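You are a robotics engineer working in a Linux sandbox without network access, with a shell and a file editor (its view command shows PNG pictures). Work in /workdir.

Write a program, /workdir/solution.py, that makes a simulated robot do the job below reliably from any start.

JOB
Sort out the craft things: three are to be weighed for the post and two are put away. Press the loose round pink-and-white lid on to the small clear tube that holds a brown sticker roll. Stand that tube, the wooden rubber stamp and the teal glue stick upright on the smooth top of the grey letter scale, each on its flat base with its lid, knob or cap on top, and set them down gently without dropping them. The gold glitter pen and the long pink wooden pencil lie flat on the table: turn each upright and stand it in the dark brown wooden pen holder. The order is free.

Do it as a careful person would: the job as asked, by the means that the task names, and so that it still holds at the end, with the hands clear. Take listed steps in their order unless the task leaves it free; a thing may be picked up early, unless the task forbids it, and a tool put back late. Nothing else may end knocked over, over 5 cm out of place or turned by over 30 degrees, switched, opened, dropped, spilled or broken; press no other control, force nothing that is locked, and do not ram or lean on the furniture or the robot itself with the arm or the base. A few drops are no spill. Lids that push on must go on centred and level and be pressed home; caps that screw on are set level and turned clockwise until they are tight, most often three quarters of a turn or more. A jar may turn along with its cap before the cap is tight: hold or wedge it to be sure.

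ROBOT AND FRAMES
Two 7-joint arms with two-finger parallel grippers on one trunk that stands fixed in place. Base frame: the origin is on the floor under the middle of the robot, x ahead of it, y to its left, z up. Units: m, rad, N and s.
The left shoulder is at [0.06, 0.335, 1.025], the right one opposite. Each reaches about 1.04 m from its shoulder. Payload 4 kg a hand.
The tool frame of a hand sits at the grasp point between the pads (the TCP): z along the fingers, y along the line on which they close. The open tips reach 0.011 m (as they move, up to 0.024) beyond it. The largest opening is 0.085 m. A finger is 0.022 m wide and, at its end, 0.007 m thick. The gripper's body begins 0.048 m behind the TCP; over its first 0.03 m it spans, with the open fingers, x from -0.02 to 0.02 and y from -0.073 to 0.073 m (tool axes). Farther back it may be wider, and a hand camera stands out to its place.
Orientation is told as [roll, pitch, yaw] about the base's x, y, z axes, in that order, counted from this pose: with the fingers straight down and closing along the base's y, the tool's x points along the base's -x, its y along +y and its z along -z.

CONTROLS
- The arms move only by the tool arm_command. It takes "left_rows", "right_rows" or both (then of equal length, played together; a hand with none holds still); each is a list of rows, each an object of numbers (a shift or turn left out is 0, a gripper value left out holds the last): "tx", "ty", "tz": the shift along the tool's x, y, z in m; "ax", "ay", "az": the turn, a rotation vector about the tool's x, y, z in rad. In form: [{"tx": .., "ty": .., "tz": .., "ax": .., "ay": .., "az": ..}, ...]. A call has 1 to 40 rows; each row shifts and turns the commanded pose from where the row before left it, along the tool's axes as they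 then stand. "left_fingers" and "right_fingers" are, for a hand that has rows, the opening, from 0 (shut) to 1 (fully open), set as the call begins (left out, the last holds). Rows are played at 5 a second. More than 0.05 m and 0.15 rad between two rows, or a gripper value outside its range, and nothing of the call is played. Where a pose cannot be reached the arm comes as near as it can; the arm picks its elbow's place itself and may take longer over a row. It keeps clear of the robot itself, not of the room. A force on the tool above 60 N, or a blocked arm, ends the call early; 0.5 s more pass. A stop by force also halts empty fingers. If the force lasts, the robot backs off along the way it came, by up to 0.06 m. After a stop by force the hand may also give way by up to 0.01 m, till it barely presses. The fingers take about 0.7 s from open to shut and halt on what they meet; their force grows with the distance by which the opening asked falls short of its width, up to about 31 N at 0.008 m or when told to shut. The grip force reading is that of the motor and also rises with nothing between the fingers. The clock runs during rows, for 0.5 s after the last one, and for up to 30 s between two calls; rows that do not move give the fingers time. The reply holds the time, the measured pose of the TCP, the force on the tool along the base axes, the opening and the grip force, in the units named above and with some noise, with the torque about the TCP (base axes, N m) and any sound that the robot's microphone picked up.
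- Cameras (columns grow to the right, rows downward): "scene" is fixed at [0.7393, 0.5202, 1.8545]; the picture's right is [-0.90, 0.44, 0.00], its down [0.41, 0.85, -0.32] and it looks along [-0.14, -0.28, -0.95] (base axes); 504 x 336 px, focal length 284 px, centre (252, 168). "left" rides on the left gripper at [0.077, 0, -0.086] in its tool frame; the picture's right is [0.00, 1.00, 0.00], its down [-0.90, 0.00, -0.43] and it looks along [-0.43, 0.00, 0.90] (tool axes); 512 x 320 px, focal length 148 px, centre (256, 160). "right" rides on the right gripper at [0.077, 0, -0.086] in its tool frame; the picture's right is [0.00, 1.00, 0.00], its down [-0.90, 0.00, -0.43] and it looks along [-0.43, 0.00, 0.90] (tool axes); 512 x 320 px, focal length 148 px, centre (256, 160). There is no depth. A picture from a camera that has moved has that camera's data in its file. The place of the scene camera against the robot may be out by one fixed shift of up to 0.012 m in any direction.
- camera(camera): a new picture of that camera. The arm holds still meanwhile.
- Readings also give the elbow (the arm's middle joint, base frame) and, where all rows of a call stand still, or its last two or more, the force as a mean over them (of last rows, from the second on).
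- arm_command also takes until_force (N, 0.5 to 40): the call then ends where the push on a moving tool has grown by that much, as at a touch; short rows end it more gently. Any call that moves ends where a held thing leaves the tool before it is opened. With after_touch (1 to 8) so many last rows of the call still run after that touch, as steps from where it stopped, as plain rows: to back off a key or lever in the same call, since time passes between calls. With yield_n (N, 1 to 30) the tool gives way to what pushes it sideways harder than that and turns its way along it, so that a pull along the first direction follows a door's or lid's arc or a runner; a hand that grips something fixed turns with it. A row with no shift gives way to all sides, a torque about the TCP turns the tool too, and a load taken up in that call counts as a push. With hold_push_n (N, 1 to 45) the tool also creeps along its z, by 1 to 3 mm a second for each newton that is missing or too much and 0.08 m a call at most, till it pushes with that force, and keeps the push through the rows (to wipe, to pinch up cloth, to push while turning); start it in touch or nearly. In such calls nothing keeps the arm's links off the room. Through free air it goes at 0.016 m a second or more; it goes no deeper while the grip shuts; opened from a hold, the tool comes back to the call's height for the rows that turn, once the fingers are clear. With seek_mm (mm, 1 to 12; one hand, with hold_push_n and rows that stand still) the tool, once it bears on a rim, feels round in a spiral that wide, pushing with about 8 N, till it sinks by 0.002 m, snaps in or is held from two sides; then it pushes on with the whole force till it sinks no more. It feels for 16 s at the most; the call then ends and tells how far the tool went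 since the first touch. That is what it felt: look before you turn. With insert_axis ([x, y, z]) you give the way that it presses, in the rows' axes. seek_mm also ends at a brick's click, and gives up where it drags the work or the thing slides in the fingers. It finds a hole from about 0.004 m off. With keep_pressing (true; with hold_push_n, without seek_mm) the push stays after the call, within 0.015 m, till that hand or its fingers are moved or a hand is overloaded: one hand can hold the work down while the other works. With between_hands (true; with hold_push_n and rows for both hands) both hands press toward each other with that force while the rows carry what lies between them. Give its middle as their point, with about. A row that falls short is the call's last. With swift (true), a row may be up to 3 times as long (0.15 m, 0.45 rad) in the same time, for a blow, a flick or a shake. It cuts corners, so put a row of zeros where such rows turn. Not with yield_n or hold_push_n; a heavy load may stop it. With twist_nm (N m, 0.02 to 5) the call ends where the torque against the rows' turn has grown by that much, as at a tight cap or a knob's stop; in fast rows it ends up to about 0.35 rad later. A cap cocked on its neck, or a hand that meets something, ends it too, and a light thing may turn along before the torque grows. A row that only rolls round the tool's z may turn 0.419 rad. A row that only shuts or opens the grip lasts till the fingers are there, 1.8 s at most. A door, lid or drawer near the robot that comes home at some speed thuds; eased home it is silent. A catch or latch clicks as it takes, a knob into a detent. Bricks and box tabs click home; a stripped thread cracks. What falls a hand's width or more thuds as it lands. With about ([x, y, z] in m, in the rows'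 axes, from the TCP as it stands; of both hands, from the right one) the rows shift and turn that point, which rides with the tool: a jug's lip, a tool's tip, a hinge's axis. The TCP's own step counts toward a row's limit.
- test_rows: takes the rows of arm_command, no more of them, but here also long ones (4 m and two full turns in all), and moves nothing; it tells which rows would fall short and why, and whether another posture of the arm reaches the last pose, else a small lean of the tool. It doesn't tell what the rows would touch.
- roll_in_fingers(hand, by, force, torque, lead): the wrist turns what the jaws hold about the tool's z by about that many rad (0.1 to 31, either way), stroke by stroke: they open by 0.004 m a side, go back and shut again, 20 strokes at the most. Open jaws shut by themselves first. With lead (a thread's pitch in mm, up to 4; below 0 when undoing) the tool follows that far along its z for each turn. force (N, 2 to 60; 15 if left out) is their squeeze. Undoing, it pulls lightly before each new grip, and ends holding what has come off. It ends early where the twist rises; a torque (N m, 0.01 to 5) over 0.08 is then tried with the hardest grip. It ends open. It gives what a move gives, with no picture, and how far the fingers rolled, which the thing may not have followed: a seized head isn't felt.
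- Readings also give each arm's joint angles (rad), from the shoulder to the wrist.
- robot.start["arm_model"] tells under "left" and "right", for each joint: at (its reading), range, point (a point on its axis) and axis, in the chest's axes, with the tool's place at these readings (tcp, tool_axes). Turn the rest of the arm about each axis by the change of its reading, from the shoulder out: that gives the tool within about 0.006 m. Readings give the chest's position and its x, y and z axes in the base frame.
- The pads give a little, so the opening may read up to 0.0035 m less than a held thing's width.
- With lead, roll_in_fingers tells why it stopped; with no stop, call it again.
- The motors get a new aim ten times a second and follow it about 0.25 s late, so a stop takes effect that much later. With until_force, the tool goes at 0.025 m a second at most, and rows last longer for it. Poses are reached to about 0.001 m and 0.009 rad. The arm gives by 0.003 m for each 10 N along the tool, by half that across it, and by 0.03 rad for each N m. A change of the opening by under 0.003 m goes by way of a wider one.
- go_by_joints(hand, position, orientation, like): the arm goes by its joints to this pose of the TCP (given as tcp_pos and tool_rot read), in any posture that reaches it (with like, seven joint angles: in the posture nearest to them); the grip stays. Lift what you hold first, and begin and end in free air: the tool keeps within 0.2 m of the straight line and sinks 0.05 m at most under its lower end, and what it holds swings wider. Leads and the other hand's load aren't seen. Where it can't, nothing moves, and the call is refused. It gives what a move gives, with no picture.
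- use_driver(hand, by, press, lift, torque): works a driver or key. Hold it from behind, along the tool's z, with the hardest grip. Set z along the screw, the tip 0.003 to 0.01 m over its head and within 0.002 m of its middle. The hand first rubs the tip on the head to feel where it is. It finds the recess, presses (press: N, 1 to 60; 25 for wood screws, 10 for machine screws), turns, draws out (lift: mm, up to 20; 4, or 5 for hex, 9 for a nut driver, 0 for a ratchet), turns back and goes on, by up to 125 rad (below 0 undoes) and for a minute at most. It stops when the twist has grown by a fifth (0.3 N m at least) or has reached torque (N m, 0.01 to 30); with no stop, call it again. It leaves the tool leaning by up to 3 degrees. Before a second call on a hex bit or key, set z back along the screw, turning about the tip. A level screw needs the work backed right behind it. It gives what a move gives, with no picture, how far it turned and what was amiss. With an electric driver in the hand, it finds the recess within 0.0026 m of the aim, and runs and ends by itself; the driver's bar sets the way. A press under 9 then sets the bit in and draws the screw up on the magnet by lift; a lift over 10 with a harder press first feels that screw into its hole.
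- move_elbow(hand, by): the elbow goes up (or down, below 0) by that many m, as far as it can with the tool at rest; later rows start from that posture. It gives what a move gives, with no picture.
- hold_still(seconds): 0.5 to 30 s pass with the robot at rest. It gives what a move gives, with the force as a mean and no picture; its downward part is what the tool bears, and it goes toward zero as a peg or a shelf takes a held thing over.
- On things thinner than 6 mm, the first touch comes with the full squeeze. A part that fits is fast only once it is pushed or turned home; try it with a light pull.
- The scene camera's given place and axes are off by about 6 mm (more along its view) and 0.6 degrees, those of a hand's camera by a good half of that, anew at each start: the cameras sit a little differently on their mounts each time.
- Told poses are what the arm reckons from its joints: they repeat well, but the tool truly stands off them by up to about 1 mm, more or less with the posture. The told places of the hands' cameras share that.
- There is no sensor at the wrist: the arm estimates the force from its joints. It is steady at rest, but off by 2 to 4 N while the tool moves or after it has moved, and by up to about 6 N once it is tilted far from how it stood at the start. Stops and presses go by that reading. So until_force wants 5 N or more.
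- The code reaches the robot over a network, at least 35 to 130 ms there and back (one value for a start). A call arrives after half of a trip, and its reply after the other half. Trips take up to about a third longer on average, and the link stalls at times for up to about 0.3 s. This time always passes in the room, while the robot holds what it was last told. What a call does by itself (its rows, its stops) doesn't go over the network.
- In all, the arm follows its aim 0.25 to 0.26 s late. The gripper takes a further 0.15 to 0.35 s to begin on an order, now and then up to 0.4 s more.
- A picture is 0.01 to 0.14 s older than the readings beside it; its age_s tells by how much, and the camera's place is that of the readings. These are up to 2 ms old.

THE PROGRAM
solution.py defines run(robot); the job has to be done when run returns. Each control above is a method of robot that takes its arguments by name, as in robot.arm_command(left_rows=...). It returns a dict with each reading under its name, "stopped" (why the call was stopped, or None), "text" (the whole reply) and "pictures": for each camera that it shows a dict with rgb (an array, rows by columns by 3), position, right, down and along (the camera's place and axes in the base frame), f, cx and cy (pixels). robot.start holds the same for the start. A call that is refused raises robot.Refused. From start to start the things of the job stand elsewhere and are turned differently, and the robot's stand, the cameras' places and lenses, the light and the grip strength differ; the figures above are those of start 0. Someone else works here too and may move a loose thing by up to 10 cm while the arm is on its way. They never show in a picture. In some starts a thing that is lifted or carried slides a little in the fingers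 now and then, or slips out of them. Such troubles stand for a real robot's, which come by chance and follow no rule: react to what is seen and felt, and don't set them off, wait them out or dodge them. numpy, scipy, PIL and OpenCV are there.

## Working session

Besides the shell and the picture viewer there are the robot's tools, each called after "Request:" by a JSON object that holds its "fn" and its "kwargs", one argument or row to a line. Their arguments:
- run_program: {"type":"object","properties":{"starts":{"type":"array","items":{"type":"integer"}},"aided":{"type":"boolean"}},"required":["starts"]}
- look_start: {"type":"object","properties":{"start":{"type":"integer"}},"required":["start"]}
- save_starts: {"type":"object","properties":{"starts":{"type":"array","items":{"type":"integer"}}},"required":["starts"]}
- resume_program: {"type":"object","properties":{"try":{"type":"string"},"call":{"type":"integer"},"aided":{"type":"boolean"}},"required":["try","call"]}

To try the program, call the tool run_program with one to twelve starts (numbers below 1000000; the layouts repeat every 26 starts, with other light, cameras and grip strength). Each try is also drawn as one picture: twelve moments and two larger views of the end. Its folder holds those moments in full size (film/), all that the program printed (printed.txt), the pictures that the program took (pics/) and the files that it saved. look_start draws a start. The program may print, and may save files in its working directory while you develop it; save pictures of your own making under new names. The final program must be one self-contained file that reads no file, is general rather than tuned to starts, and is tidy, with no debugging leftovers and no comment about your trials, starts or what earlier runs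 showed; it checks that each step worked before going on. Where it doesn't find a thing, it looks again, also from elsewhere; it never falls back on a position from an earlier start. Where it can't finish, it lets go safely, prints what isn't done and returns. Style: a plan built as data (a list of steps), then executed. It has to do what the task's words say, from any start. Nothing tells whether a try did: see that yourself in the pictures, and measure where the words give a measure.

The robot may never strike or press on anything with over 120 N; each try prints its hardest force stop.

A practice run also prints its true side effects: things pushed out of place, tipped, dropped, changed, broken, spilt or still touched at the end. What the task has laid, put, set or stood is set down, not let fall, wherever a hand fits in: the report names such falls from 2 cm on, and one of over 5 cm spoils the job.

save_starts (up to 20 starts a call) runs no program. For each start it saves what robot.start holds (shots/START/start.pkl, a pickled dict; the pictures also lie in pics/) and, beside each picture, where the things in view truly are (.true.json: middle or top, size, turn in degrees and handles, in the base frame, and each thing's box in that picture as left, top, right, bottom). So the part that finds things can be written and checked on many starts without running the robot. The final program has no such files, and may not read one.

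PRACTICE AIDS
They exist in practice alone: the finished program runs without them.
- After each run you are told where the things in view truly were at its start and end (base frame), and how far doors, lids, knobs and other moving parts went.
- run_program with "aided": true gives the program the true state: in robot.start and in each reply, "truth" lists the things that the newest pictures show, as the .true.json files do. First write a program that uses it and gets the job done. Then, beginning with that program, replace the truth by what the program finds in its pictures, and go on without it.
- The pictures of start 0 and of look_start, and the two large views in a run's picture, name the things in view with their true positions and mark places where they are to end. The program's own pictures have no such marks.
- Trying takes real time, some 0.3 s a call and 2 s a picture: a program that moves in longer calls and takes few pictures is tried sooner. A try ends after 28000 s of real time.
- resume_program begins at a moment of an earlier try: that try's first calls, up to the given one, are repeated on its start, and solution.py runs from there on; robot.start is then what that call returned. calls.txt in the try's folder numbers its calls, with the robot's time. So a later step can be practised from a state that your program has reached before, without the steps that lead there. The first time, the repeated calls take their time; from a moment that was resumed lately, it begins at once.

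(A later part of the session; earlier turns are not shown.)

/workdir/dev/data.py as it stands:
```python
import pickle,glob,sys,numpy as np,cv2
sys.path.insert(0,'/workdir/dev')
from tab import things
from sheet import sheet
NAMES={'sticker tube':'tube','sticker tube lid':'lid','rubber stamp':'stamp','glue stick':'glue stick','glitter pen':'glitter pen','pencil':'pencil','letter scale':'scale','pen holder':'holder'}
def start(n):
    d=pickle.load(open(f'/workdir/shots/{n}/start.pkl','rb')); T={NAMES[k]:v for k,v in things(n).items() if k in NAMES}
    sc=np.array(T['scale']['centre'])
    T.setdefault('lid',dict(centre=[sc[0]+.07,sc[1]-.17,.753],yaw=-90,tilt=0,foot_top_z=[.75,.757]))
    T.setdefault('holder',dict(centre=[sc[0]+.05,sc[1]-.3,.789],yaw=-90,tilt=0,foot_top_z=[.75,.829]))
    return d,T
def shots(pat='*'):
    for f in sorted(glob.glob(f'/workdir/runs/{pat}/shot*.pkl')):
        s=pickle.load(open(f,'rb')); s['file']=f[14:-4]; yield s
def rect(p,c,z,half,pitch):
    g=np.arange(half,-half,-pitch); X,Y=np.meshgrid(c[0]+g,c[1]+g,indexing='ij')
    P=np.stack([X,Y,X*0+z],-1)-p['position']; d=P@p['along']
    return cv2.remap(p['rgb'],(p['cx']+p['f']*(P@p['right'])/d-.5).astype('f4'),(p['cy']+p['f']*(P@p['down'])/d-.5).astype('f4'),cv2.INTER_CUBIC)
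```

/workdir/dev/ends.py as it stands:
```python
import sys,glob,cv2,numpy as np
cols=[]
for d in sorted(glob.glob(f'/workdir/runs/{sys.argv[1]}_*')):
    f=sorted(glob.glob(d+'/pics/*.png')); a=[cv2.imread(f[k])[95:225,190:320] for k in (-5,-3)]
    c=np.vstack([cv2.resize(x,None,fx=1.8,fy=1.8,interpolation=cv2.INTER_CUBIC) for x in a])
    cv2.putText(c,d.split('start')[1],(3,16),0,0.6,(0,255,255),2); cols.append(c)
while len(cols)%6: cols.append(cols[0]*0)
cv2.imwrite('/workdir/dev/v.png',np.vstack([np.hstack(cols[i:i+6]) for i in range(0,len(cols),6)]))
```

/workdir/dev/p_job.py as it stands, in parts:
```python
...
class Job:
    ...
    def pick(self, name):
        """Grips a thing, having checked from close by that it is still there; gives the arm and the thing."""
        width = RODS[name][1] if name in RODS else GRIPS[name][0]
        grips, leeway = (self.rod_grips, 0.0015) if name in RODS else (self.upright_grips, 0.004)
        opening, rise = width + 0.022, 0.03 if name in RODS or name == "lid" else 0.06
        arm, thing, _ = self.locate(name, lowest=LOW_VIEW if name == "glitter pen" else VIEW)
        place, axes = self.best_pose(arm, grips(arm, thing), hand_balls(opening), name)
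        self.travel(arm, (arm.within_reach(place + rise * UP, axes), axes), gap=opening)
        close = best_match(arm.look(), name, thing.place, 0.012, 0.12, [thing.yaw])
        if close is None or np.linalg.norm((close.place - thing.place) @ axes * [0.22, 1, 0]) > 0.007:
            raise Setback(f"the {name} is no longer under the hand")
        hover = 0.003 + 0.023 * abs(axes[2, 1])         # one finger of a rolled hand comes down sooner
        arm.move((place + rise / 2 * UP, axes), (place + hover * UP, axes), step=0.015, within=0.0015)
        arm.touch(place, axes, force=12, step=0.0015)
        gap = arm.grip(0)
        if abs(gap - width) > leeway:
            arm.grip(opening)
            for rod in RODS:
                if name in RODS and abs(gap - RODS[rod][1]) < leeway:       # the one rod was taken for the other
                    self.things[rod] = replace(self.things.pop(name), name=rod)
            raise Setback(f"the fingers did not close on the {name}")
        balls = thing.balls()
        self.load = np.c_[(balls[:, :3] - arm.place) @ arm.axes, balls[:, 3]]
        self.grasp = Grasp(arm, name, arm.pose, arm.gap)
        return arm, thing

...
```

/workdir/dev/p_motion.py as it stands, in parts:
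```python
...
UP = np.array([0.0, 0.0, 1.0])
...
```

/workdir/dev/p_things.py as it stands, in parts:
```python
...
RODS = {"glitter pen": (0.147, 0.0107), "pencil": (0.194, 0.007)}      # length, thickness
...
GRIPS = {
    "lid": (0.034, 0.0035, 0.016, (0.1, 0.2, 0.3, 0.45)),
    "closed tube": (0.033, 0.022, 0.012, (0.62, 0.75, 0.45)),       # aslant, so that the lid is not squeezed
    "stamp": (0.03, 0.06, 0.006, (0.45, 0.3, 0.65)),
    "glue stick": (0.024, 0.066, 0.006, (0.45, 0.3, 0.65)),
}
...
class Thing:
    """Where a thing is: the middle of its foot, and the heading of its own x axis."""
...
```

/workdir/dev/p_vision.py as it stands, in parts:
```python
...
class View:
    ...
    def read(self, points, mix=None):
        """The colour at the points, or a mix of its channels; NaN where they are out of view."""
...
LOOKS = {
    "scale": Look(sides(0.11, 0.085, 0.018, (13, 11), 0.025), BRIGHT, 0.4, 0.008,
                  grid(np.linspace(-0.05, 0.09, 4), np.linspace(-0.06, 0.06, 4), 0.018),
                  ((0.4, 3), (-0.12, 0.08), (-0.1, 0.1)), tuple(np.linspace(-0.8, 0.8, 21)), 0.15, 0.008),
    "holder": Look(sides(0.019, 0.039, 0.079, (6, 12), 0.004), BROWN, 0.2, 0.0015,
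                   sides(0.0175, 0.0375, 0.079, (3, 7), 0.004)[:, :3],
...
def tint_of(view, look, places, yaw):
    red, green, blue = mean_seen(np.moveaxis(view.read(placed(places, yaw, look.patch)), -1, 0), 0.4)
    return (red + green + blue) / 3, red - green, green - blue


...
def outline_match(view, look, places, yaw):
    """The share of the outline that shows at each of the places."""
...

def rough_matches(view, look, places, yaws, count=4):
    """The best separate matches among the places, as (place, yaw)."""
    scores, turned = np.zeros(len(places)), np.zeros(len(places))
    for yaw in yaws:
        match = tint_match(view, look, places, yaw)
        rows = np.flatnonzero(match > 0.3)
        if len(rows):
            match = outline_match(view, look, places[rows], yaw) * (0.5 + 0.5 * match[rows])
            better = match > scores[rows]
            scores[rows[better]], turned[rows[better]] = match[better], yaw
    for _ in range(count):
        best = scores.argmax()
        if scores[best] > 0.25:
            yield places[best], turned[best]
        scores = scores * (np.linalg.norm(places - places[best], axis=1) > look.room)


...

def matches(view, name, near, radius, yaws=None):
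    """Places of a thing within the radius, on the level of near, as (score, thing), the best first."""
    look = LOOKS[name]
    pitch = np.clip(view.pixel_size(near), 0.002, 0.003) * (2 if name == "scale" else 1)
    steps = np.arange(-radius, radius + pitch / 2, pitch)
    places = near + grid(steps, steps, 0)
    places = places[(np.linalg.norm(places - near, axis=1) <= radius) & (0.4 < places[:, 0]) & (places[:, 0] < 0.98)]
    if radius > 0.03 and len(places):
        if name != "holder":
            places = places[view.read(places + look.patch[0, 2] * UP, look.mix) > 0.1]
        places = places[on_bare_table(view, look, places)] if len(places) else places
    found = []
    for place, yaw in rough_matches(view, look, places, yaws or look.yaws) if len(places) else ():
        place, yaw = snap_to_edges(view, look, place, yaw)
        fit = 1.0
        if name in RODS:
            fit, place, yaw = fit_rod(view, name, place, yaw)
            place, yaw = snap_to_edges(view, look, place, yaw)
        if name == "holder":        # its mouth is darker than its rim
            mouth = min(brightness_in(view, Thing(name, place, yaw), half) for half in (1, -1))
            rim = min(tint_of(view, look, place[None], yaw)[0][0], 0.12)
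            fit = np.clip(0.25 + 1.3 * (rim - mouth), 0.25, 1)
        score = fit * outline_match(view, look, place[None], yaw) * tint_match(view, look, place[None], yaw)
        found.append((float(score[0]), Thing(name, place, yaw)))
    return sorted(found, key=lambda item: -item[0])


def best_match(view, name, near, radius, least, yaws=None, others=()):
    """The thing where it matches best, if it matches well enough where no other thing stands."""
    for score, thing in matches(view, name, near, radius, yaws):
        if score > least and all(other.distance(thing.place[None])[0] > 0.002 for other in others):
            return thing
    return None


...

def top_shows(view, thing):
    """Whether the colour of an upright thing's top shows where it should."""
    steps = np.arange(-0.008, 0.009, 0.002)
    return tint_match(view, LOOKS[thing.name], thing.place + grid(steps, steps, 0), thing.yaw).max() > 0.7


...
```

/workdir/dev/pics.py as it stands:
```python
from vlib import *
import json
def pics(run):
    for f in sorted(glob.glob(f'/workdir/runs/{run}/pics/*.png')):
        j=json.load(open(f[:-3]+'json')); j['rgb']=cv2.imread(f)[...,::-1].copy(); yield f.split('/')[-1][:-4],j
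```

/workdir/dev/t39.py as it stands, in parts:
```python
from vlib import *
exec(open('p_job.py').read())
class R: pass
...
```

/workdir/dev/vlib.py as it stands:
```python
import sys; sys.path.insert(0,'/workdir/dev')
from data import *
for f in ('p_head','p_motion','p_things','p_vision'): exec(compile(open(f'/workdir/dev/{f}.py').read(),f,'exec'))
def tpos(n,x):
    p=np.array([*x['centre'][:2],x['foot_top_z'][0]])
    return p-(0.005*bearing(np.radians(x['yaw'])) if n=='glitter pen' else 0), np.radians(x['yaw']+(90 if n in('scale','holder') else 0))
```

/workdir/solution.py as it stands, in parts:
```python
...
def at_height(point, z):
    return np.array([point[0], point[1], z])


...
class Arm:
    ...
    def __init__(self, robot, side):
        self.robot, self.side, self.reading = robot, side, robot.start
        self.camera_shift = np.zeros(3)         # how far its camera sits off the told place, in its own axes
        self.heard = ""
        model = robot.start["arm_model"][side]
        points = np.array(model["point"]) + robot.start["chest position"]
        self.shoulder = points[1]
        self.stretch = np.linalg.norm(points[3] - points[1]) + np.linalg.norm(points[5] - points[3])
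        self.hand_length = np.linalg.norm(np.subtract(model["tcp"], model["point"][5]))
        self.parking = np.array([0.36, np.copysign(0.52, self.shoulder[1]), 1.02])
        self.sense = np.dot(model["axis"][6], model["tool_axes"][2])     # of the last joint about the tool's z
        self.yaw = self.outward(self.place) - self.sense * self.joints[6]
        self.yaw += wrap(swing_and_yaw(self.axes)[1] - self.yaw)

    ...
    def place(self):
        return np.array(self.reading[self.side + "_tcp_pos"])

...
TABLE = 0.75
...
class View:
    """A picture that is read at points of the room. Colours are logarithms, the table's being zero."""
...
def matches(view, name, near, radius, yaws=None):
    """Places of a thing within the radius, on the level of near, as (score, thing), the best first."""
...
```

Request:
{"fn": "run_program", "kwargs": {
  "starts": [84,85,86,87,88,89,90,91,92,93,94,97]
}}

```text
start 84: the program ran to its end; ended at 368 s after 172 calls; force stops 0; side effects: none; picture: runs/044_start84/film.png
truly, at the start (base frame, m): sticker tube middle [0.6, -0.07, 0.776], turned -90.0 degrees; rubber stamp middle [0.513, 0.284, 0.789], turned 60.0 degrees; letter scale pan top [0.648, 0.1, 0.768], turned -90.0 degrees; glue stick middle [0.661, 0.397, 0.798], turned -6.0 degrees; glitter pen middle [0.581, -0.366, 0.756], turned -76.0 degrees; pen holder top [0.68, -0.2, 0.753], turned -90.0 degrees; pencil middle [0.682, 0.61, 0.754], turned -104.0 degrees; sticker roll middle [0.6, -0.07, 0.776], turned -90.0 degrees; letter scale tare button middle [0.544, 0.045, 0.769], slid to -0.0 (shut 0.0, open 0.002); book charm pen middle [0.688, -0.21, 0.828], turned -160.0 degrees; gel pen middle [0.69, -0.233, 0.824], turned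 170.0 degrees; pen holder middle [0.68, -0.2, 0.789], turned -90.0 degrees; sticker tube lid middle [0.7, -0.07, 0.753], turned -90.0 degrees; letter scale middle [0.63, 0.1, 0.759], turned -90.0 degrees
truly, at the end (base frame, m): sticker tube middle [0.649, 0.06, 0.794], turned -83.0 degrees; rubber stamp middle [0.677, 0.122, 0.807], turned 48.0 degrees; letter scale pan top [0.648, 0.1, 0.768], turned -90.0 degrees; glue stick middle [0.611, 0.131, 0.816], turned -32.0 degrees; glitter pen middle [0.687, -0.17, 0.821], turned -159.0 degrees; pen holder top [0.68, -0.2, 0.753], turned -90.0 degrees; pencil middle [0.698, -0.185, 0.847], turned 13.0 degrees
truly, parts that move: letter scale tare button slides from 0 (shut) to 2 (open) mm: -0 at the start, -0 to -0 on the way, -0 at the end; stapler arm turns from 0 (shut) to 9 (open) degrees: -0 at the start, -0 to -0 on the way, -0 at the end; pen button slides from 0 (shut) to 4 (open) mm: -0 at the start, -0 to -0 on the way, -0 at the end
The job is done.

start 85: the program ran to its end; ended at 375 s after 179 calls; force stops 0; side effects: none; picture: runs/044_start85/film.png
truly, at the start (base frame, m): sticker tube middle [0.65, -0.12, 0.776], turned -90.0 degrees; rubber stamp middle [0.652, 0.229, 0.789], turned 170.0 degrees; letter scale pan top [0.698, 0.05, 0.768], turned -90.0 degrees; glue stick middle [0.571, 0.231, 0.798], turned -142.0 degrees; glitter pen middle [0.568, -0.237, 0.756], turned -137.0 degrees; pen holder top [0.73, -0.25, 0.753], turned -90.0 degrees; pencil middle [0.654, 0.439, 0.754], turned 34.0 degrees; sticker roll middle [0.65, -0.12, 0.776], turned -90.0 degrees; letter scale tare button middle [0.594, -0.005, 0.769], slid to -0.0 (shut 0.0,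 open 0.002); book charm pen middle [0.738, -0.259, 0.828], turned -160.0 degrees; letter scale middle [0.68, 0.05, 0.759], turned -90.0 degrees; gel pen middle [0.74, -0.283, 0.824], turned 170.0 degrees; pen holder middle [0.73, -0.25, 0.789], turned -90.0 degrees
truly, at the end (base frame, m): sticker tube middle [0.696, 0.008, 0.794], turned -82.0 degrees; rubber stamp middle [0.729, 0.072, 0.807], turned 159.0 degrees; letter scale pan top [0.698, 0.05, 0.768], turned -90.0 degrees; glue stick middle [0.662, 0.078, 0.816], turned -154.0 degrees; glitter pen middle [0.738, -0.22, 0.821], turned -152.0 degrees; pen holder top [0.73, -0.25, 0.753], turned -90.0 degrees; pencil middle [0.747, -0.236, 0.848], turned 12.0 degrees
truly, parts that move: letter scale tare button slides from 0 (shut) to 2 (open) mm: -0 at the start, -0 to -0 on the way, -0 at the end; pen button slides from 0 (shut) to 4 (open) mm: -0 at the start, -0 to -0 on the way, -0 at the end
stand the glitter pen in the holder: the glitter pen is no longer under the hand
The job is done.

start 86: the program ran to its end; ended at 355 s after 173 calls; force stops 0; side effects: none; picture: runs/044_start86/film.png
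truly, at the start (base frame, m): sticker tube middle [0.65, -0.17, 0.776], turned -90.0 degrees; rubber stamp middle [0.553, 0.148, 0.789], turned -13.0 degrees; letter scale pan top [0.698, 0.0, 0.768], turned -90.0 degrees; glue stick middle [0.625, 0.241, 0.798], turned -95.0 degrees; glitter pen middle [0.599, -0.334, 0.756], turned -142.0 degrees; pen holder top [0.73, -0.3, 0.753], turned -90.0 degrees; pencil middle [0.718, 0.519, 0.754], turned -123.0 degrees; sticker roll middle [0.65, -0.17, 0.776], turned -90.0 degrees; letter scale tare button middle [0.594, -0.055, 0.769], slid to -0.0 (shut 0.0, open 0.002); book charm pen middle [0.738, -0.31, 0.828], turned -160.0 degrees; gel pen middle [0.74, -0.333, 0.824], turned 170.0 degrees; pen holder middle [0.73, -0.3, 0.789], turned -90.0 degrees; sticker tube lid middle [0.75, -0.17, 0.753], turned -90.0 degrees; letter scale middle [0.68, 0.0, 0.759], turned -90.0 degrees; bear sticky note pack middle [0.876, -0.28, 0.752], turned -90.0 degrees
truly, at the end (base frame, m): sticker tube middle [0.699, -0.042, 0.794], turned -80.0 degrees; rubber stamp middle [0.725, 0.021, 0.807], turned -18.0 degrees; letter scale pan top [0.698, 0.0, 0.768], turned -90.0 degrees; glue stick middle [0.66, 0.028, 0.816], turned -112.0 degrees; glitter pen middle [0.737, -0.272, 0.82], turned -166.0 degrees; pen holder top [0.73, -0.3, 0.753], turned -90.0 degrees; pencil middle [0.748, -0.284, 0.846], turned 11.0 degrees
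truly, parts that move: letter scale tare button slides from 0 (shut) to 2 (open) mm: -0 at the start, -0 to -0 on the way, -0 at the end; pen button slides from 0 (shut) to 4 (open) mm: -0 at the start, -0 to -0 on the way, -0 at the end; stapler arm turns from 0 (shut) to 9 (open) degrees: -0 at the start, -0 to -0 on the way, -0 at the end
stand the glitter pen in the holder: the glitter pen is no longer under the hand
The job is done.

start 87: the program ran to its end; ended at 340 s after 168 calls; force stops 0; side effects: none; picture: runs/044_start87/film.png
truly, at the start (base frame, m): sticker tube middle [0.6, -0.12, 0.776], turned -90.0 degrees; rubber stamp middle [0.639, 0.386, 0.789], turned 176.0 degrees; letter scale pan top [0.648, 0.05, 0.768], turned -90.0 degrees; glue stick middle [0.709, 0.179, 0.798], turned 165.0 degrees; glitter pen middle [0.555, -0.213, 0.756], turned -48.0 degrees; pen holder top [0.68, -0.25, 0.753], turned -90.0 degrees; pencil middle [0.58, 0.526, 0.754], turned 125.0 degrees; sticker roll middle [0.6, -0.12, 0.776], turned -90.0 degrees; letter scale middle [0.63, 0.05, 0.759], turned -90.0 degrees; letter scale tare button middle [0.544, -0.005, 0.769], slid to -0.0 (shut 0.0, open 0.002); book charm pen middle [0.688, -0.259, 0.828], turned -160.0 degrees; gel pen middle [0.69, -0.283, 0.824], turned 170.0 degrees; pen holder middle [0.68, -0.25, 0.789], turned -90.0 degrees; sticker tube lid middle [0.7, -0.12, 0.753], turned -90.0 degrees
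truly, at the end (base frame, m): sticker tube middle [0.649, 0.007, 0.794], turned -82.0 degrees; rubber stamp middle [0.676, 0.071, 0.807], turned 148.0 degrees; letter scale pan top [0.648, 0.05, 0.768], turned -90.0 degrees; glue stick middle [0.61, 0.079, 0.816], turned 154.0 degrees; glitter pen middle [0.688, -0.224, 0.821], turned -167.0 degrees; pen holder top [0.68, -0.25, 0.753], turned -90.0 degrees; pencil middle [0.698, -0.236, 0.846], turned -169.0 degrees; gel pen middle [0.69, -0.283, 0.824], turned 170.0 degrees
truly, parts that move: letter scale tare button slides from 0 (shut) to 2 (open) mm: -0 at the start, -0 to -0 on the way, -0 at the end; pen button slides from 0 (shut) to 4 (open) mm: -0 at the start, -0 to -0 on the way, -0 at the end; stapler arm turns from 0 (shut) to 9 (open) degrees: -0 at the start, -0 to -0 on the way, -0 at the end
The job is done.

start 88: the program ran to its end; ended at 368 s after 165 calls; force stops 0; side effects: none; picture: runs/044_start88/film.png
truly, at the start (base frame, m): sticker tube middle [0.65, -0.17, 0.776], turned -90.0 degrees; rubber stamp middle [0.691, 0.235, 0.789], turned 28.0 degrees; letter scale pan top [0.698, 0.0, 0.768], turned -90.0 degrees; glue stick middle [0.783, 0.287, 0.798], turned 172.0 degrees; glitter pen middle [0.603, -0.292, 0.756], turned 67.0 degrees; pen holder top [0.73, -0.3, 0.753], turned -90.0 degrees; pencil middle [0.72, 0.479, 0.754], turned -99.0 degrees; sticker roll middle [0.65, -0.17, 0.776], turned -90.0 degrees; letter scale tare button middle [0.594, -0.055, 0.769], slid to -0.0 (shut 0.0, open 0.002); book charm pen middle [0.738, -0.31, 0.828], turned -160.0 degrees; gel pen middle [0.74, -0.333, 0.824], turned 170.0 degrees; pen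 holder middle [0.73, -0.3, 0.789], turned -90.0 degrees; letter scale middle [0.68, 0.0, 0.759], turned -90.0 degrees; sticker tube lid middle [0.75, -0.17, 0.753], turned -90.0 degrees; wrapped craft mat middle [0.881, -0.189, 0.751], turned -91.0 degrees; bear sticky note pack middle [0.876, -0.28, 0.752], turned -90.0 degrees
truly, at the end (base frame, m): sticker tube middle [0.698, -0.043, 0.794], turned -81.0 degrees; rubber stamp middle [0.726, 0.02, 0.807], turned 11.0 degrees; letter scale pan top [0.698, 0.0, 0.768], turned -90.0 degrees; glue stick middle [0.661, 0.027, 0.816], turned 150.0 degrees; glitter pen middle [0.737, -0.27, 0.82], turned -155.0 degrees; pen holder top [0.73, -0.3, 0.753], turned -90.0 degrees; pencil middle [0.748, -0.287, 0.846], turned -168.0 degrees
truly, parts that move: letter scale tare button slides from 0 (shut) to 2 (open) mm: -0 at the start, -0 to -0 on the way, -0 at the end; stapler arm turns from 0 (shut) to 9 (open) degrees: -0 at the start, -0 to -0 on the way, -0 at the end; print key slides from 0 (shut) to 2 (open) mm: -0 at the start, -0 to -0 on the way, -0 at the end; pen button slides from 0 (shut) to 4 (open) mm: -0 at the start, -0 to -0 on the way, -0 at the end; printer power key slides from 0 (shut) to 2 (open) mm: -0 at the start, -0 to -0 on the way, -0 at the end
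The job is done.

start 89: the program ran to its end; ended at 344 s after 169 calls; force stops 0; side effects: none; picture: runs/044_start89/film.png
truly, at the start (base frame, m): sticker tube middle [0.6, -0.12, 0.776], turned -90.0 degrees; rubber stamp middle [0.74, 0.183, 0.789], turned -72.0 degrees; letter scale pan top [0.648, 0.05, 0.768], turned -90.0 degrees; glue stick middle [0.728, 0.324, 0.798], turned 39.0 degrees; glitter pen middle [0.582, -0.226, 0.756], turned -94.0 degrees; pen holder top [0.68, -0.25, 0.753], turned -90.0 degrees; pencil middle [0.642, 0.474, 0.754], turned 81.0 degrees; sticker roll middle [0.6, -0.12, 0.776], turned -90.0 degrees; book charm pen middle [0.688, -0.26, 0.828], turned -160.0 degrees; gel pen middle [0.69, -0.283, 0.824], turned 170.0 degrees; pen holder middle [0.68, -0.25, 0.789], turned -90.0 degrees; letter scale tare button middle [0.544, -0.005, 0.769], slid to -0.0 (shut 0.0, open 0.002); sticker tube lid middle [0.7, -0.12, 0.753], turned -90.0 degrees; letter scale middle [0.63, 0.05, 0.759], turned -90.0 degrees; bear sticky note pack middle [0.826, -0.23, 0.752], turned -90.0 degrees; wrapped craft mat middle [0.831, -0.139, 0.751], turned -91.0 degrees
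truly, at the end (base frame, m): sticker tube middle [0.648, 0.01, 0.794], turned -82.0 degrees; rubber stamp middle [0.676, 0.071, 0.807], turned -82.0 degrees; letter scale pan top [0.648, 0.05, 0.768], turned -90.0 degrees; glue stick middle [0.611, 0.08, 0.816], turned 15.0 degrees; glitter pen middle [0.687, -0.22, 0.821], turned -162.0 degrees; pen holder top [0.68, -0.25, 0.753], turned -90.0 degrees; pencil middle [0.698, -0.234, 0.846], turned 12.0 degrees; gel pen middle [0.69, -0.283, 0.824], turned 170.0 degrees
truly, parts that move: letter scale tare button slides from 0 (shut) to 2 (open) mm: -0 at the start, -0 to -0 on the way, -0 at the end; stapler arm turns from 0 (shut) to 9 (open) degrees: -0 at the start, -0 to -0 on the way, -0 at the end; pen button slides from 0 (shut) to 4 (open) mm: -0 at the start, -0 to -0 on the way, -0 at the end
The job is done.

start 90: the program ran to its end; ended at 361 s after 170 calls; force stops 0; side effects: none; picture: runs/044_start90/film.png
truly, at the start (base frame, m): sticker tube middle [0.65, -0.07, 0.776], turned -90.0 degrees; rubber stamp middle [0.759, 0.248, 0.789], turned 56.0 degrees; letter scale pan top [0.698, 0.1, 0.768], turned -90.0 degrees; glue stick middle [0.543, 0.38, 0.798], turned 19.0 degrees; glitter pen middle [0.781, -0.391, 0.756], turned 90.0 degrees; pen holder top [0.73, -0.2, 0.753], turned -90.0 degrees; pencil middle [0.663, 0.509, 0.754], turned -56.0 degrees; sticker roll middle [0.65, -0.07, 0.776], turned -90.0 degrees; book charm pen middle [0.738, -0.21, 0.828], turned -160.0 degrees; letter scale tare button middle [0.594, 0.045, 0.769], slid to -0.0 (shut 0.0, open 0.002); gel pen middle [0.74, -0.233, 0.824], turned 170.0 degrees; pen holder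 middle [0.73, -0.2, 0.789], turned -90.0 degrees; letter scale middle [0.68, 0.1, 0.759], turned -90.0 degrees; sticker tube lid middle [0.75, -0.07, 0.753], turned -90.0 degrees; bear sticky note pack middle [0.876, -0.18, 0.752], turned -90.0 degrees; wrapped craft mat middle [0.881, -0.089, 0.751], turned -91.0 degrees
truly, at the end (base frame, m): sticker tube middle [0.698, 0.058, 0.794], turned -83.0 degrees; rubber stamp middle [0.726, 0.123, 0.807], turned 46.0 degrees; letter scale pan top [0.698, 0.1, 0.768], turned -90.0 degrees; glue stick middle [0.658, 0.129, 0.816], turned -5.0 degrees; glitter pen middle [0.737, -0.173, 0.821], turned -164.0 degrees; pen holder top [0.73, -0.2, 0.753], turned -90.0 degrees; pencil middle [0.748, -0.186, 0.846], turned 12.0 degrees
truly, parts that move: letter scale tare button slides from 0 (shut) to 2 (open) mm: -0 at the start, -0 to -0 on the way, -0 at the end; pen button slides from 0 (shut) to 4 (open) mm: -0 at the start, -0 to -0 on the way, -0 at the end; stapler arm turns from 0 (shut) to 9 (open) degrees: -0 at the start, -0 to -0 on the way, -0 at the end
The job is done.

start 91: the program ran to its end; ended at 356 s after 169 calls; force stops 0; side effects: none; picture: runs/044_start91/film.png
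truly, at the start (base frame, m): sticker tube middle [0.65, -0.07, 0.776], turned -90.0 degrees; rubber stamp middle [0.728, 0.407, 0.789], turned -57.0 degrees; letter scale pan top [0.698, 0.1, 0.768], turned -90.0 degrees; glue stick middle [0.696, 0.267, 0.798], turned -22.0 degrees; glitter pen middle [0.58, -0.287, 0.756], turned -131.0 degrees; pen holder top [0.73, -0.2, 0.753], turned -90.0 degrees; pencil middle [0.639, 0.614, 0.754], turned -172.0 degrees; sticker roll middle [0.65, -0.07, 0.776], turned -90.0 degrees; letter scale tare button middle [0.594, 0.045, 0.769], slid to -0.0 (shut 0.0, open 0.002); book charm pen middle [0.738, -0.21, 0.828], turned -160.0 degrees; letter scale middle [0.68, 0.1, 0.759], turned -90.0 degrees; gel pen middle [0.74, -0.233, 0.824], turned 170.0 degrees; pen holder middle [0.73, -0.2, 0.789], turned -90.0 degrees
truly, at the end (base frame, m): sticker tube middle [0.697, 0.057, 0.794], turned -84.0 degrees; rubber stamp middle [0.726, 0.122, 0.807], turned -81.0 degrees; letter scale pan top [0.698, 0.1, 0.768], turned -90.0 degrees; glue stick middle [0.661, 0.13, 0.816], turned -34.0 degrees; glitter pen middle [0.738, -0.173, 0.821], turned -163.0 degrees; pen holder top [0.73, -0.2, 0.753], turned -90.0 degrees; pencil middle [0.747, -0.185, 0.847], turned -166.0 degrees
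truly, parts that move: letter scale tare button slides from 0 (shut) to 2 (open) mm: -0 at the start, -0 to -0 on the way, -0 at the end; stapler arm turns from 0 (shut) to 9 (open) degrees: -0 at the start, -0 to -0 on the way, -0 at the end; pen button slides from 0 (shut) to 4 (open) mm: -0 at the start, -0 to -0 on the way, -0 at the end
The job is done.

start 92: the program ran to its end; ended at 346 s after 166 calls; force stops 0; side effects: none; picture: runs/044_start92/film.png
truly, at the start (base frame, m): sticker tube middle [0.65, -0.12, 0.776], turned -90.0 degrees; rubber stamp middle [0.784, 0.379, 0.789], turned -147.0 degrees; letter scale pan top [0.698, 0.05, 0.768], turned -90.0 degrees; glue stick middle [0.619, 0.173, 0.798], turned -158.0 degrees; glitter pen middle [0.692, -0.387, 0.756], turned 54.0 degrees; pen holder top [0.73, -0.25, 0.753], turned -90.0 degrees; pencil middle [0.573, 0.455, 0.754], turned -90.0 degrees; sticker roll middle [0.65, -0.12, 0.776], turned -90.0 degrees; book charm pen middle [0.738, -0.26, 0.828], turned -160.0 degrees; gel pen middle [0.74, -0.283, 0.824], turned 170.0 degrees; pen holder middle [0.73, -0.25, 0.789], turned -90.0 degrees; letter scale middle [0.68, 0.05, 0.759], turned -90.0 degrees; sticker tube lid middle [0.75, -0.12, 0.753], turned -90.0 degrees
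truly, at the end (base frame, m): sticker tube middle [0.696, 0.009, 0.794], turned -82.0 degrees; rubber stamp middle [0.726, 0.072, 0.807], turned -171.0 degrees; letter scale pan top [0.698, 0.05, 0.768], turned -90.0 degrees; glue stick middle [0.66, 0.08, 0.816], turned -165.0 degrees; glitter pen middle [0.738, -0.22, 0.821], turned -156.0 degrees; pen holder top [0.73, -0.25, 0.753], turned -90.0 degrees; pencil middle [0.748, -0.233, 0.846], turned -168.0 degrees
truly, parts that move: letter scale tare button slides from 0 (shut) to 2 (open) mm: -0 at the start, -0 to -0 on the way, -0 at the end; stapler arm turns from 0 (shut) to 9 (open) degrees: -0 at the start, -0 to -0 on the way, -0 at the end; pen button slides from 0 (shut) to 4 (open) mm: -0 at the start, -0 to -0 on the way, -0 at the end
The job is done.

start 93: the program ran to its end; ended at 350 s after 168 calls; force stops 0; side effects: none; picture: runs/044_start93/film.png
truly, at the start (base frame, m): sticker tube middle [0.65, -0.17, 0.776], turned -90.0 degrees; rubber stamp middle [0.756, 0.309, 0.789], turned 37.0 degrees; letter scale pan top [0.698, 0.0, 0.768], turned -90.0 degrees; glue stick middle [0.538, 0.403, 0.798], turned -95.0 degrees; glitter pen middle [0.622, -0.427, 0.756], turned 120.0 degrees; pen holder top [0.73, -0.3, 0.753], turned -90.0 degrees; pencil middle [0.694, 0.399, 0.754], turned 96.0 degrees; sticker roll middle [0.65, -0.17, 0.776], turned -90.0 degrees; book charm pen middle [0.738, -0.31, 0.828], turned -160.0 degrees; gel pen middle [0.74, -0.333, 0.824], turned 170.0 degrees; letter scale tare button middle [0.594, -0.055, 0.769], slid to -0.0 (shut 0.0, open 0.002); pen holder middle [0.73, -0.3, 0.789], turned -90.0 degrees; letter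 scale middle [0.68, 0.0, 0.759], turned -90.0 degrees; sticker tube lid middle [0.75, -0.17, 0.753], turned -90.0 degrees
truly, at the end (base frame, m): rubber stamp middle [0.724, 0.023, 0.807], turned 14.0 degrees; letter scale pan top [0.698, 0.0, 0.768], turned -90.0 degrees; glue stick middle [0.657, 0.032, 0.816], turned -130.0 degrees; glitter pen middle [0.737, -0.27, 0.821], turned -167.0 degrees; pen holder top [0.73, -0.3, 0.753], turned -90.0 degrees; pencil middle [0.748, -0.283, 0.846], turned 10.0 degrees
truly, parts that move: letter scale tare button slides from 0 (shut) to 2 (open) mm: -0 at the start, -0 to -0 on the way, -0 at the end; stapler arm turns from 0 (shut) to 9 (open) degrees: -0 at the start, -0 to -0 on the way, -0 at the end; pen button slides from 0 (shut) to 4 (open) mm: -0 at the start, -0 to -0 on the way, -0 at the end
The job is done.

start 94: the program ran to its end; ended at 398 s after 183 calls; force stops 0; side effects: none; picture: runs/044_start94/film.png
truly, at the start (base frame, m): sticker tube middle [0.65, -0.07, 0.776], turned -90.0 degrees; rubber stamp middle [0.793, 0.41, 0.789], turned -57.0 degrees; letter scale pan top [0.698, 0.1, 0.768], turned -90.0 degrees; glue stick middle [0.625, 0.506, 0.798], turned 6.0 degrees; glitter pen middle [0.561, -0.376, 0.756], turned -62.0 degrees; pen holder top [0.73, -0.2, 0.753], turned -90.0 degrees; pencil middle [0.792, 0.584, 0.754], turned -72.0 degrees; letter scale tare button middle [0.594, 0.045, 0.769], slid to -0.0 (shut 0.0, open 0.002); letter scale middle [0.68, 0.1, 0.759], turned -90.0 degrees; sticker roll middle [0.65, -0.07, 0.776], turned -90.0 degrees; book charm pen middle [0.738, -0.21, 0.828], turned -160.0 degrees; gel pen middle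 [0.74, -0.233, 0.824], turned 170.0 degrees; pen holder middle [0.73, -0.2, 0.789], turned -90.0 degrees
truly, at the end (base frame, m): sticker tube middle [0.697, 0.058, 0.794], turned -83.0 degrees; rubber stamp middle [0.726, 0.123, 0.807], turned -81.0 degrees; letter scale pan top [0.698, 0.1, 0.768], turned -90.0 degrees; glue stick middle [0.66, 0.132, 0.816], turned -29.0 degrees; glitter pen middle [0.738, -0.17, 0.821], turned -165.0 degrees; pen holder top [0.73, -0.2, 0.753], turned -90.0 degrees; pencil middle [0.748, -0.185, 0.846], turned -166.0 degrees
truly, parts that move: letter scale tare button slides from 0 (shut) to 2 (open) mm: -0 at the start, -0 to -0 on the way, -0 at the end; pen button slides from 0 (shut) to 4 (open) mm: -0 at the start, -0 to -0 on the way, -0 at the end; stapler arm turns from 0 (shut) to 9 (open) degrees: -0 at the start, -0 to -0 on the way, -0 at the end; top pedestal drawer slides from 0 (shut) to 455 (open) mm: 0 at the start, 0 to 0 on the way, 0 at the end; middle pedestal drawer slides from 0 (shut) to 455 (open) mm: 0 at the start, 0 to 0 on the way, 0 at the end
stand the tube on the scale: the closed tube is no longer under the hand
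The job is done.

start 97: the program ran to its end; ended at 381 s after 172 calls; force stops 0; side effects: none; picture: runs/044_start97/film.png
truly, at the start (base frame, m): sticker tube middle [0.7, -0.12, 0.776], turned -90.0 degrees; rubber stamp middle [0.798, 0.339, 0.789], turned -64.0 degrees; letter scale pan top [0.748, 0.05, 0.768], turned -90.0 degrees; glue stick middle [0.594, 0.221, 0.798], turned -55.0 degrees; glitter pen middle [0.779, -0.393, 0.756], turned -117.0 degrees; pen holder top [0.78, -0.25, 0.753], turned -90.0 degrees; pencil middle [0.652, 0.338, 0.754], turned -48.0 degrees; sticker roll middle [0.7, -0.12, 0.776], turned -90.0 degrees; book charm pen middle [0.788, -0.26, 0.828], turned -160.0 degrees; gel pen middle [0.79, -0.283, 0.824], turned 170.0 degrees; pen holder middle [0.78, -0.25, 0.789], turned -90.0 degrees; letter scale tare button middle [0.644, -0.005, 0.769], slid to -0.0 (shut 0.0, open 0.002); letter scale middle [0.73, 0.05, 0.759], turned -90.0 degrees; sticker tube lid middle [0.8, -0.12, 0.753], turned -90.0 degrees
truly, at the end (base frame, m): sticker tube middle [0.748, 0.007, 0.794], turned -83.0 degrees; rubber stamp middle [0.777, 0.071, 0.807], turned -84.0 degrees; letter scale pan top [0.748, 0.05, 0.768], turned -90.0 degrees; glue stick middle [0.711, 0.079, 0.816], turned -65.0 degrees; glitter pen middle [0.79, -0.223, 0.829], turned 16.0 degrees; pen holder top [0.78, -0.25, 0.753], turned -90.0 degrees; pencil middle [0.798, -0.236, 0.847], turned 12.0 degrees
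truly, parts that move: letter scale tare button slides from 0 (shut) to 2 (open) mm: -0 at the start, -0 to -0 on the way, -0 at the end; pen button slides from 0 (shut) to 4 (open) mm: -0 at the start, -0 to -0 on the way, -0 at the end
The job is done.
```

```bash
cd /workdir; export OMP_NUM_THREADS=1 OPENBLAS_NUM_THREADS=1; cmp solution.py dev/solution_v044.py && echo "solution.py is the validated build"; python dev/ends.py 044; cd dev; python - <<'P'
from pics import *
rows=[]
for n,name in((85,'glitter pen'),(86,'glitter pen'),(94,'closed tube')):
    P=[(k,p) for k,p in pics(f'044_start{n}') if 'right' in k and not k.startswith('000')]
    low=[i for i,(k,p) in enumerate(P) if p['along'][2]>-0.99 or p['position'][2]<0.92]
    i=low[1] if name=='closed tube' else low[2]
    nxt=[j for j in low if j>i][0]
    ims=[]
    for j in (i-1,i,nxt-1,nxt):
        k,p=P[j]; im=cv2.convertScaleAbs(np.ascontiguousarray(p['rgb'][40:280,106:406,::-1]),alpha=1.3)
        cv2.putText(im,f'{n} {k}',(3,14),0,0.45,(0,255,255),1); ims.append(im)
    for j in (i-1,nxt-1):
        k,p=P[j]; m=matches(View(p,gap=0.085),name,at_height(p['position'],TABLE),0.14)
        print(n,name,k,round(m[0][0],2),m[0][1].place[:2].round(3))
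    rows.append(np.hstack(ims))
cv2.imwrite('v2.png',np.vstack(rows))
P
```

```text
solution.py is the validated build
85 glitter pen 099_right 1.01 [ 0.573 -0.23 ]
85 glitter pen 110_right 1.03 [ 0.598 -0.302]
86 glitter pen 094_right 1.02 [ 0.603 -0.335]
86 glitter pen 105_right 1.03 [ 0.629 -0.26 ]
94 closed tube 077_right 1.02 [ 0.65  -0.069]
94 closed tube 090_right 1.02 [ 0.65 -0.07]
```

View /workdir/dev/v.png

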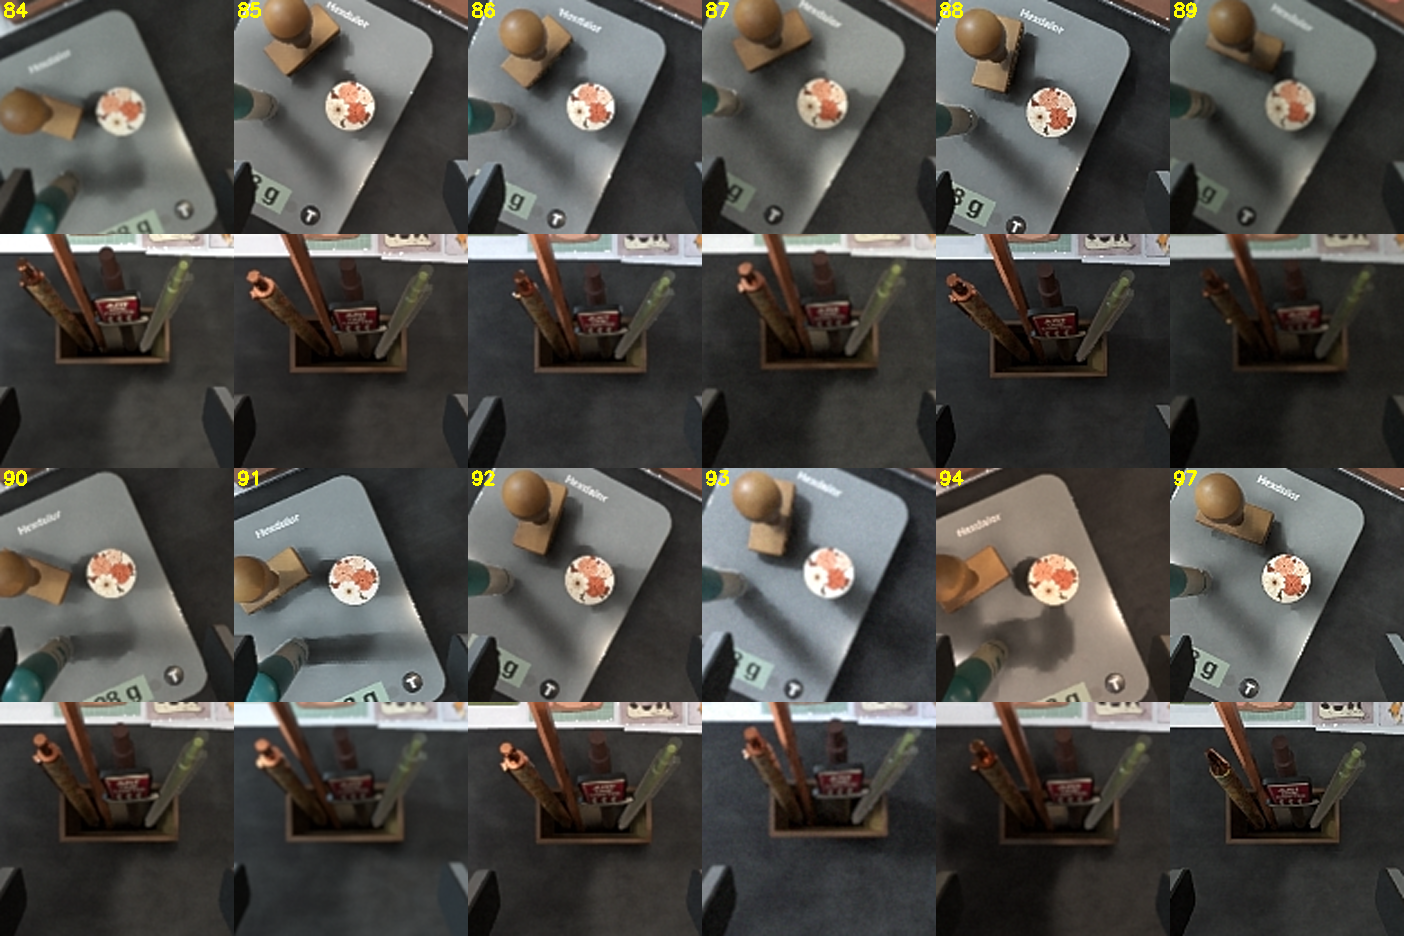

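View /workdir/dev/v2.png

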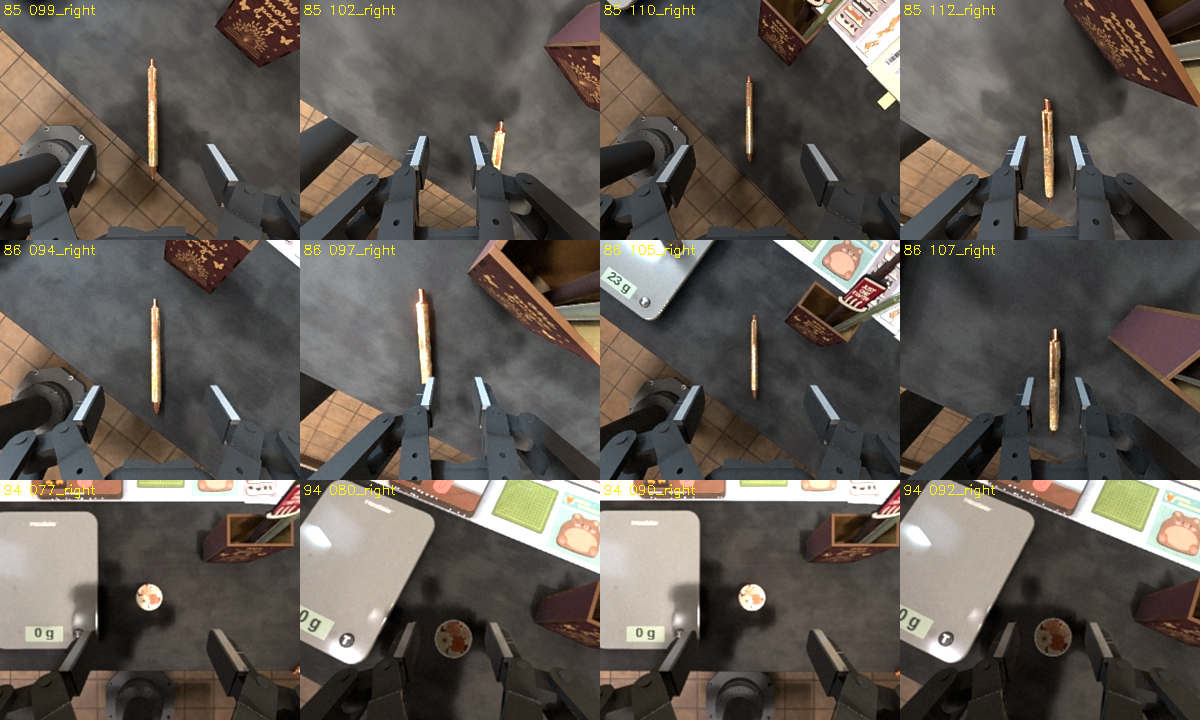

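```bash
cd /workdir/dev; export OMP_NUM_THREADS=1 OPENBLAS_NUM_THREADS=1; cat > t47.py <<'P'
from pics import *
import pickle
from multiprocessing import Pool
def one(d):
    run=d.split('/')[-1]; T=start(int(run.split('start')[1])%26)[1]; out=[]; last={}; seen_lid=0
    for k,p in pics(run):
        if 'scene' in k or k.startswith('000'): continue
        cam=k[4:]
        if (p['along'][2]>-0.99 or p['position'][2]<0.92) and cam in last:
            q=last[cam]; c=at_height(q['position'],TABLE); v=View(q,gap=0.085)
            names=['lid','closed tube'] if np.linalg.norm(c[:2]-np.add(T['lid']['centre'][:2],[-0.05,0]))<0.075 else ['stamp','glue stick'] if p['position'][2]>0.96 else ['pencil' if cam=='left' else 'glitter pen']
            if names[0]=='lid': names=[names[int(p['position'][2]>0.93)]]
            m=sorted([x for n in names for x in matches(v,n,c,0.029)[:1]],key=lambda x:-x[0])
            if m and m[0][0]>0.6: out.append((run[9:],k,m[0][1].name,m[0][1].place,m[0][1].yaw,p))
        last[cam]=p
    return out
if __name__=='__main__':
    ds=[d for r in('036','037','039','040','043','044') for d in sorted(glob.glob(f'/workdir/runs/{r}_*'))]
    with Pool(2) as pl: R=sum(pl.map(one,ds),[])
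    pickle.dump(R,open('close.pkl','wb')); print(len(R))
P
timeout 550 python t47.py; cat > t48.py <<'P'
from vlib import *
import pickle,collections
R=pickle.load(open('close.pkl','rb')); S=collections.defaultdict(list)
for run,k,n,pl,yaw,p in R:
    w=RODS[n][1] if n in RODS else GRIPS[n][0]
    v=View(p,gap=w+0.022); m=matches(v,n,pl,0.012,[yaw]); L=LOOKS[n]
    q=m[0][1].place if m else pl
    S[n].append((round(m[0][0],2) if m else 0,run,round(float(outline_match(v,L,q[None],yaw)[0]),2),[round(float(x[0]),2) for x in tint_of(v,L,q[None],yaw)]))
for n,s in S.items(): print(n,len(s),*sorted(s)[:(12 if n in RODS else 5)],sep='\n   ' if 0 else ' ')
P
python t48.py | sed 's/, /,/g'
```

```text
255
lid 62 (0.36,'49',1.02,[0.14,0.3,0.2]) (0.88,'94',0.88,[0.5,0.29,0.2]) (0.98,'72',0.98,[0.64,0.28,0.18]) (1.0,'58',1.0,[0.59,0.27,0.17]) (1.0,'62',1.0,[0.61,0.27,0.18])
closed tube 63 (0.01,'94',0.97,[-0.19,0.33,0.32]) (0.1,'94',0.98,[-0.14,0.33,0.3]) (0.17,'62',0.96,[-0.12,0.36,0.27]) (0.42,'63',1.02,[0.05,0.39,0.3]) (0.62,'53',0.91,[0.07,0.33,0.24])
glitter pen 66 (0,'65',-0.06,[-0.5,0.01,-0.02]) (0,'85',0.04,[-0.19,0.01,0.01]) (0,'86',0.11,[-0.03,0.01,0.0]) (0.64,'73',0.73,[0.32,0.21,0.33]) (0.71,'47',0.93,[0.81,0.0,0.07]) (0.71,'905003',0.78,[0.35,0.21,0.31]) (0.74,'77',1.03,[0.28,0.3,0.58]) (0.81,'75',1.02,[1.04,0.04,0.08]) (0.82,'999983',1.02,[1.1,0.02,0.07]) (0.88,'55',0.93,[0.96,0.04,0.12]) (0.88,'57',0.88,[0.49,0.22,0.36]) (0.93,'50',0.96,[0.87,0.06,0.19])
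pencil 64 (0,'54',-0.01,[-0.0,-0.0,-0.0]) (0.46,'89',0.96,[0.95,0.17,0.17]) (0.49,'262148',0.97,[1.11,0.1,0.13]) (0.52,'131071',0.96,[0.94,-0.01,-0.01]) (0.53,'59',0.98,[0.89,0.06,0.19]) (0.53,'72',0.97,[0.96,0.05,0.17]) (0.56,'50',1.02,[0.94,0.05,0.16]) (0.9,'93',0.99,[0.81,0.21,0.23]) (0.94,'905003',0.96,[0.96,0.09,0.04]) (0.95,'480012',1.01,[1.12,0.02,0.06]) (0.95,'56',1.02,[0.72,0.25,0.25]) (0.96,'63',1.02,[0.84,-0.03,0.02])
```

```bash
cd /workdir/dev; export OMP_NUM_THREADS=1 OPENBLAS_NUM_THREADS=1; cp p_job.py p_job.v7; cp p_vision.py p_vision.v7; python - <<'P'
def edit(f,*pairs):
    s=open(f).read()
    for old,new in pairs:
        assert s.count(old)==1,old
        s=s.replace(old,new)
    open(f,'w').write(s)
edit('p_vision.py',
 ("def rough_matches(view, look, places, yaws, count=4):","def rough_matches(view, look, places, count=4):"),
 ("    for yaw in yaws:\n","    for yaw in look.yaws:\n"),
 ("def matches(view, name, near, radius, yaws=None):","def matches(view, name, near, radius, look=None):"),
 ('''the best first."""
    look = LOOKS[name]
''','''the best first."""
    look = look or LOOKS[name]
'''),
 ("rough_matches(view, look, places, yaws or look.yaws)","rough_matches(view, look, places)"),
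 ("def best_match(view, name, near, radius, least, yaws=None, others=()):","def best_match(view, name, near, radius, least, look=None, others=()):"),
 ("in matches(view, name, near, radius, yaws):","in matches(view, name, near, radius, look):"),
 ("def top_shows(view, thing):",'''def close_match(view, thing):
    """The thing, if it still shows at its place from close by, where its tint may be lost in the hand's shadow."""
    look = replace(LOOKS[thing.name], tint=((-np.inf, np.inf),) * 3, yaws=(thing.yaw,))
    return best_match(view, thing.name, thing.place, 0.012, 0.3, look)


def top_shows(view, thing):'''))
edit('p_job.py',("best_match(arm.look(), name, thing.place, 0.012, 0.12, [thing.yaw])","close_match(arm.look(), thing)"))
edit('t47.py',("or p['position'][2]<0.92) and cam","or p['position'][2]<0.92 or 0.975<p['position'][2]<1.0) and cam"))
P
timeout 500 python t47.py; cat > t48.py <<'P'
from vlib import *
import pickle,collections
R=pickle.load(open('close.pkl','rb')); S=collections.defaultdict(list); N=collections.defaultdict(list); D=collections.defaultdict(list)
for run,k,n,pl,yaw,p in R:
    w=RODS[n][1] if n in RODS else GRIPS[n][0]
    v=View(p,gap=w+0.022); L=replace(LOOKS[n],tint=((-np.inf,np.inf),)*3,yaws=(yaw,))
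    m=matches(v,n,pl,0.012,L); S[n].append((round(m[0][0],2) if m else 0,run))
    old=matches(v,n,pl,0.012,replace(LOOKS[n],yaws=(yaw,)))
    if m and old and old[0][0]>0.12: D[n].append(np.linalg.norm(m[0][1].place-old[0][1].place))
    side=np.array(p['right'])*[1,1,0]; ahead=np.cross(UP,side)
    for off in ((0.03*side,-0.03*side) if n in RODS else (0.05*ahead,0.05*ahead+0.03*side,0.05*ahead-0.03*side)):
        c=close_match(v,Thing(n,pl+off,yaw))
        N[n].append(c is not None and np.linalg.norm((c.place-pl-off)@np.array([side,0.22*ahead]).T)<0.007)
for n,s in S.items(): print(n,len(s),sorted(s)[:6],'false yes %d/%d'%(sum(N[n]),len(N[n])),'place change max %.1f mm'%(1000*max(D[n])))
P
python t48.py | sed 's/, /,/g'
```

```text
377
lid 62 [(0.88,'94'),(0.98,'72'),(1.0,'58'),(1.0,'62'),(1.0,'63'),(1.01,'262148')] false yes 1/186 place change max 0.0 mm
closed tube 63 [(0.91,'53'),(0.91,'67'),(0.93,'70'),(0.94,'57'),(0.94,'714290'),(0.95,'50')] false yes 7/189 place change max 0.0 mm
glitter pen 66 [(0,'65'),(0,'85'),(0.0,'86'),(0.64,'73'),(0.71,'905003'),(0.86,'47')] false yes 0/132 place change max 0.0 mm
pencil 64 [(0,'54'),(0.46,'89'),(0.49,'262148'),(0.52,'131071'),(0.53,'59'),(0.53,'72')] false yes 0/128 place change max 0.0 mm
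stamp 62 [(0.8,'53'),(0.8,'79'),(0.8,'94'),(0.82,'66'),(0.82,'88'),(0.83,'46')] false yes 6/186 place change max 0.0 mm
glue stick 60 [(0.8,'73'),(0.88,'47'),(0.9,'50'),(0.9,'66'),(0.9,'714290'),(0.9,'78')] false yes 0/180 place change max 0.0 mm
```

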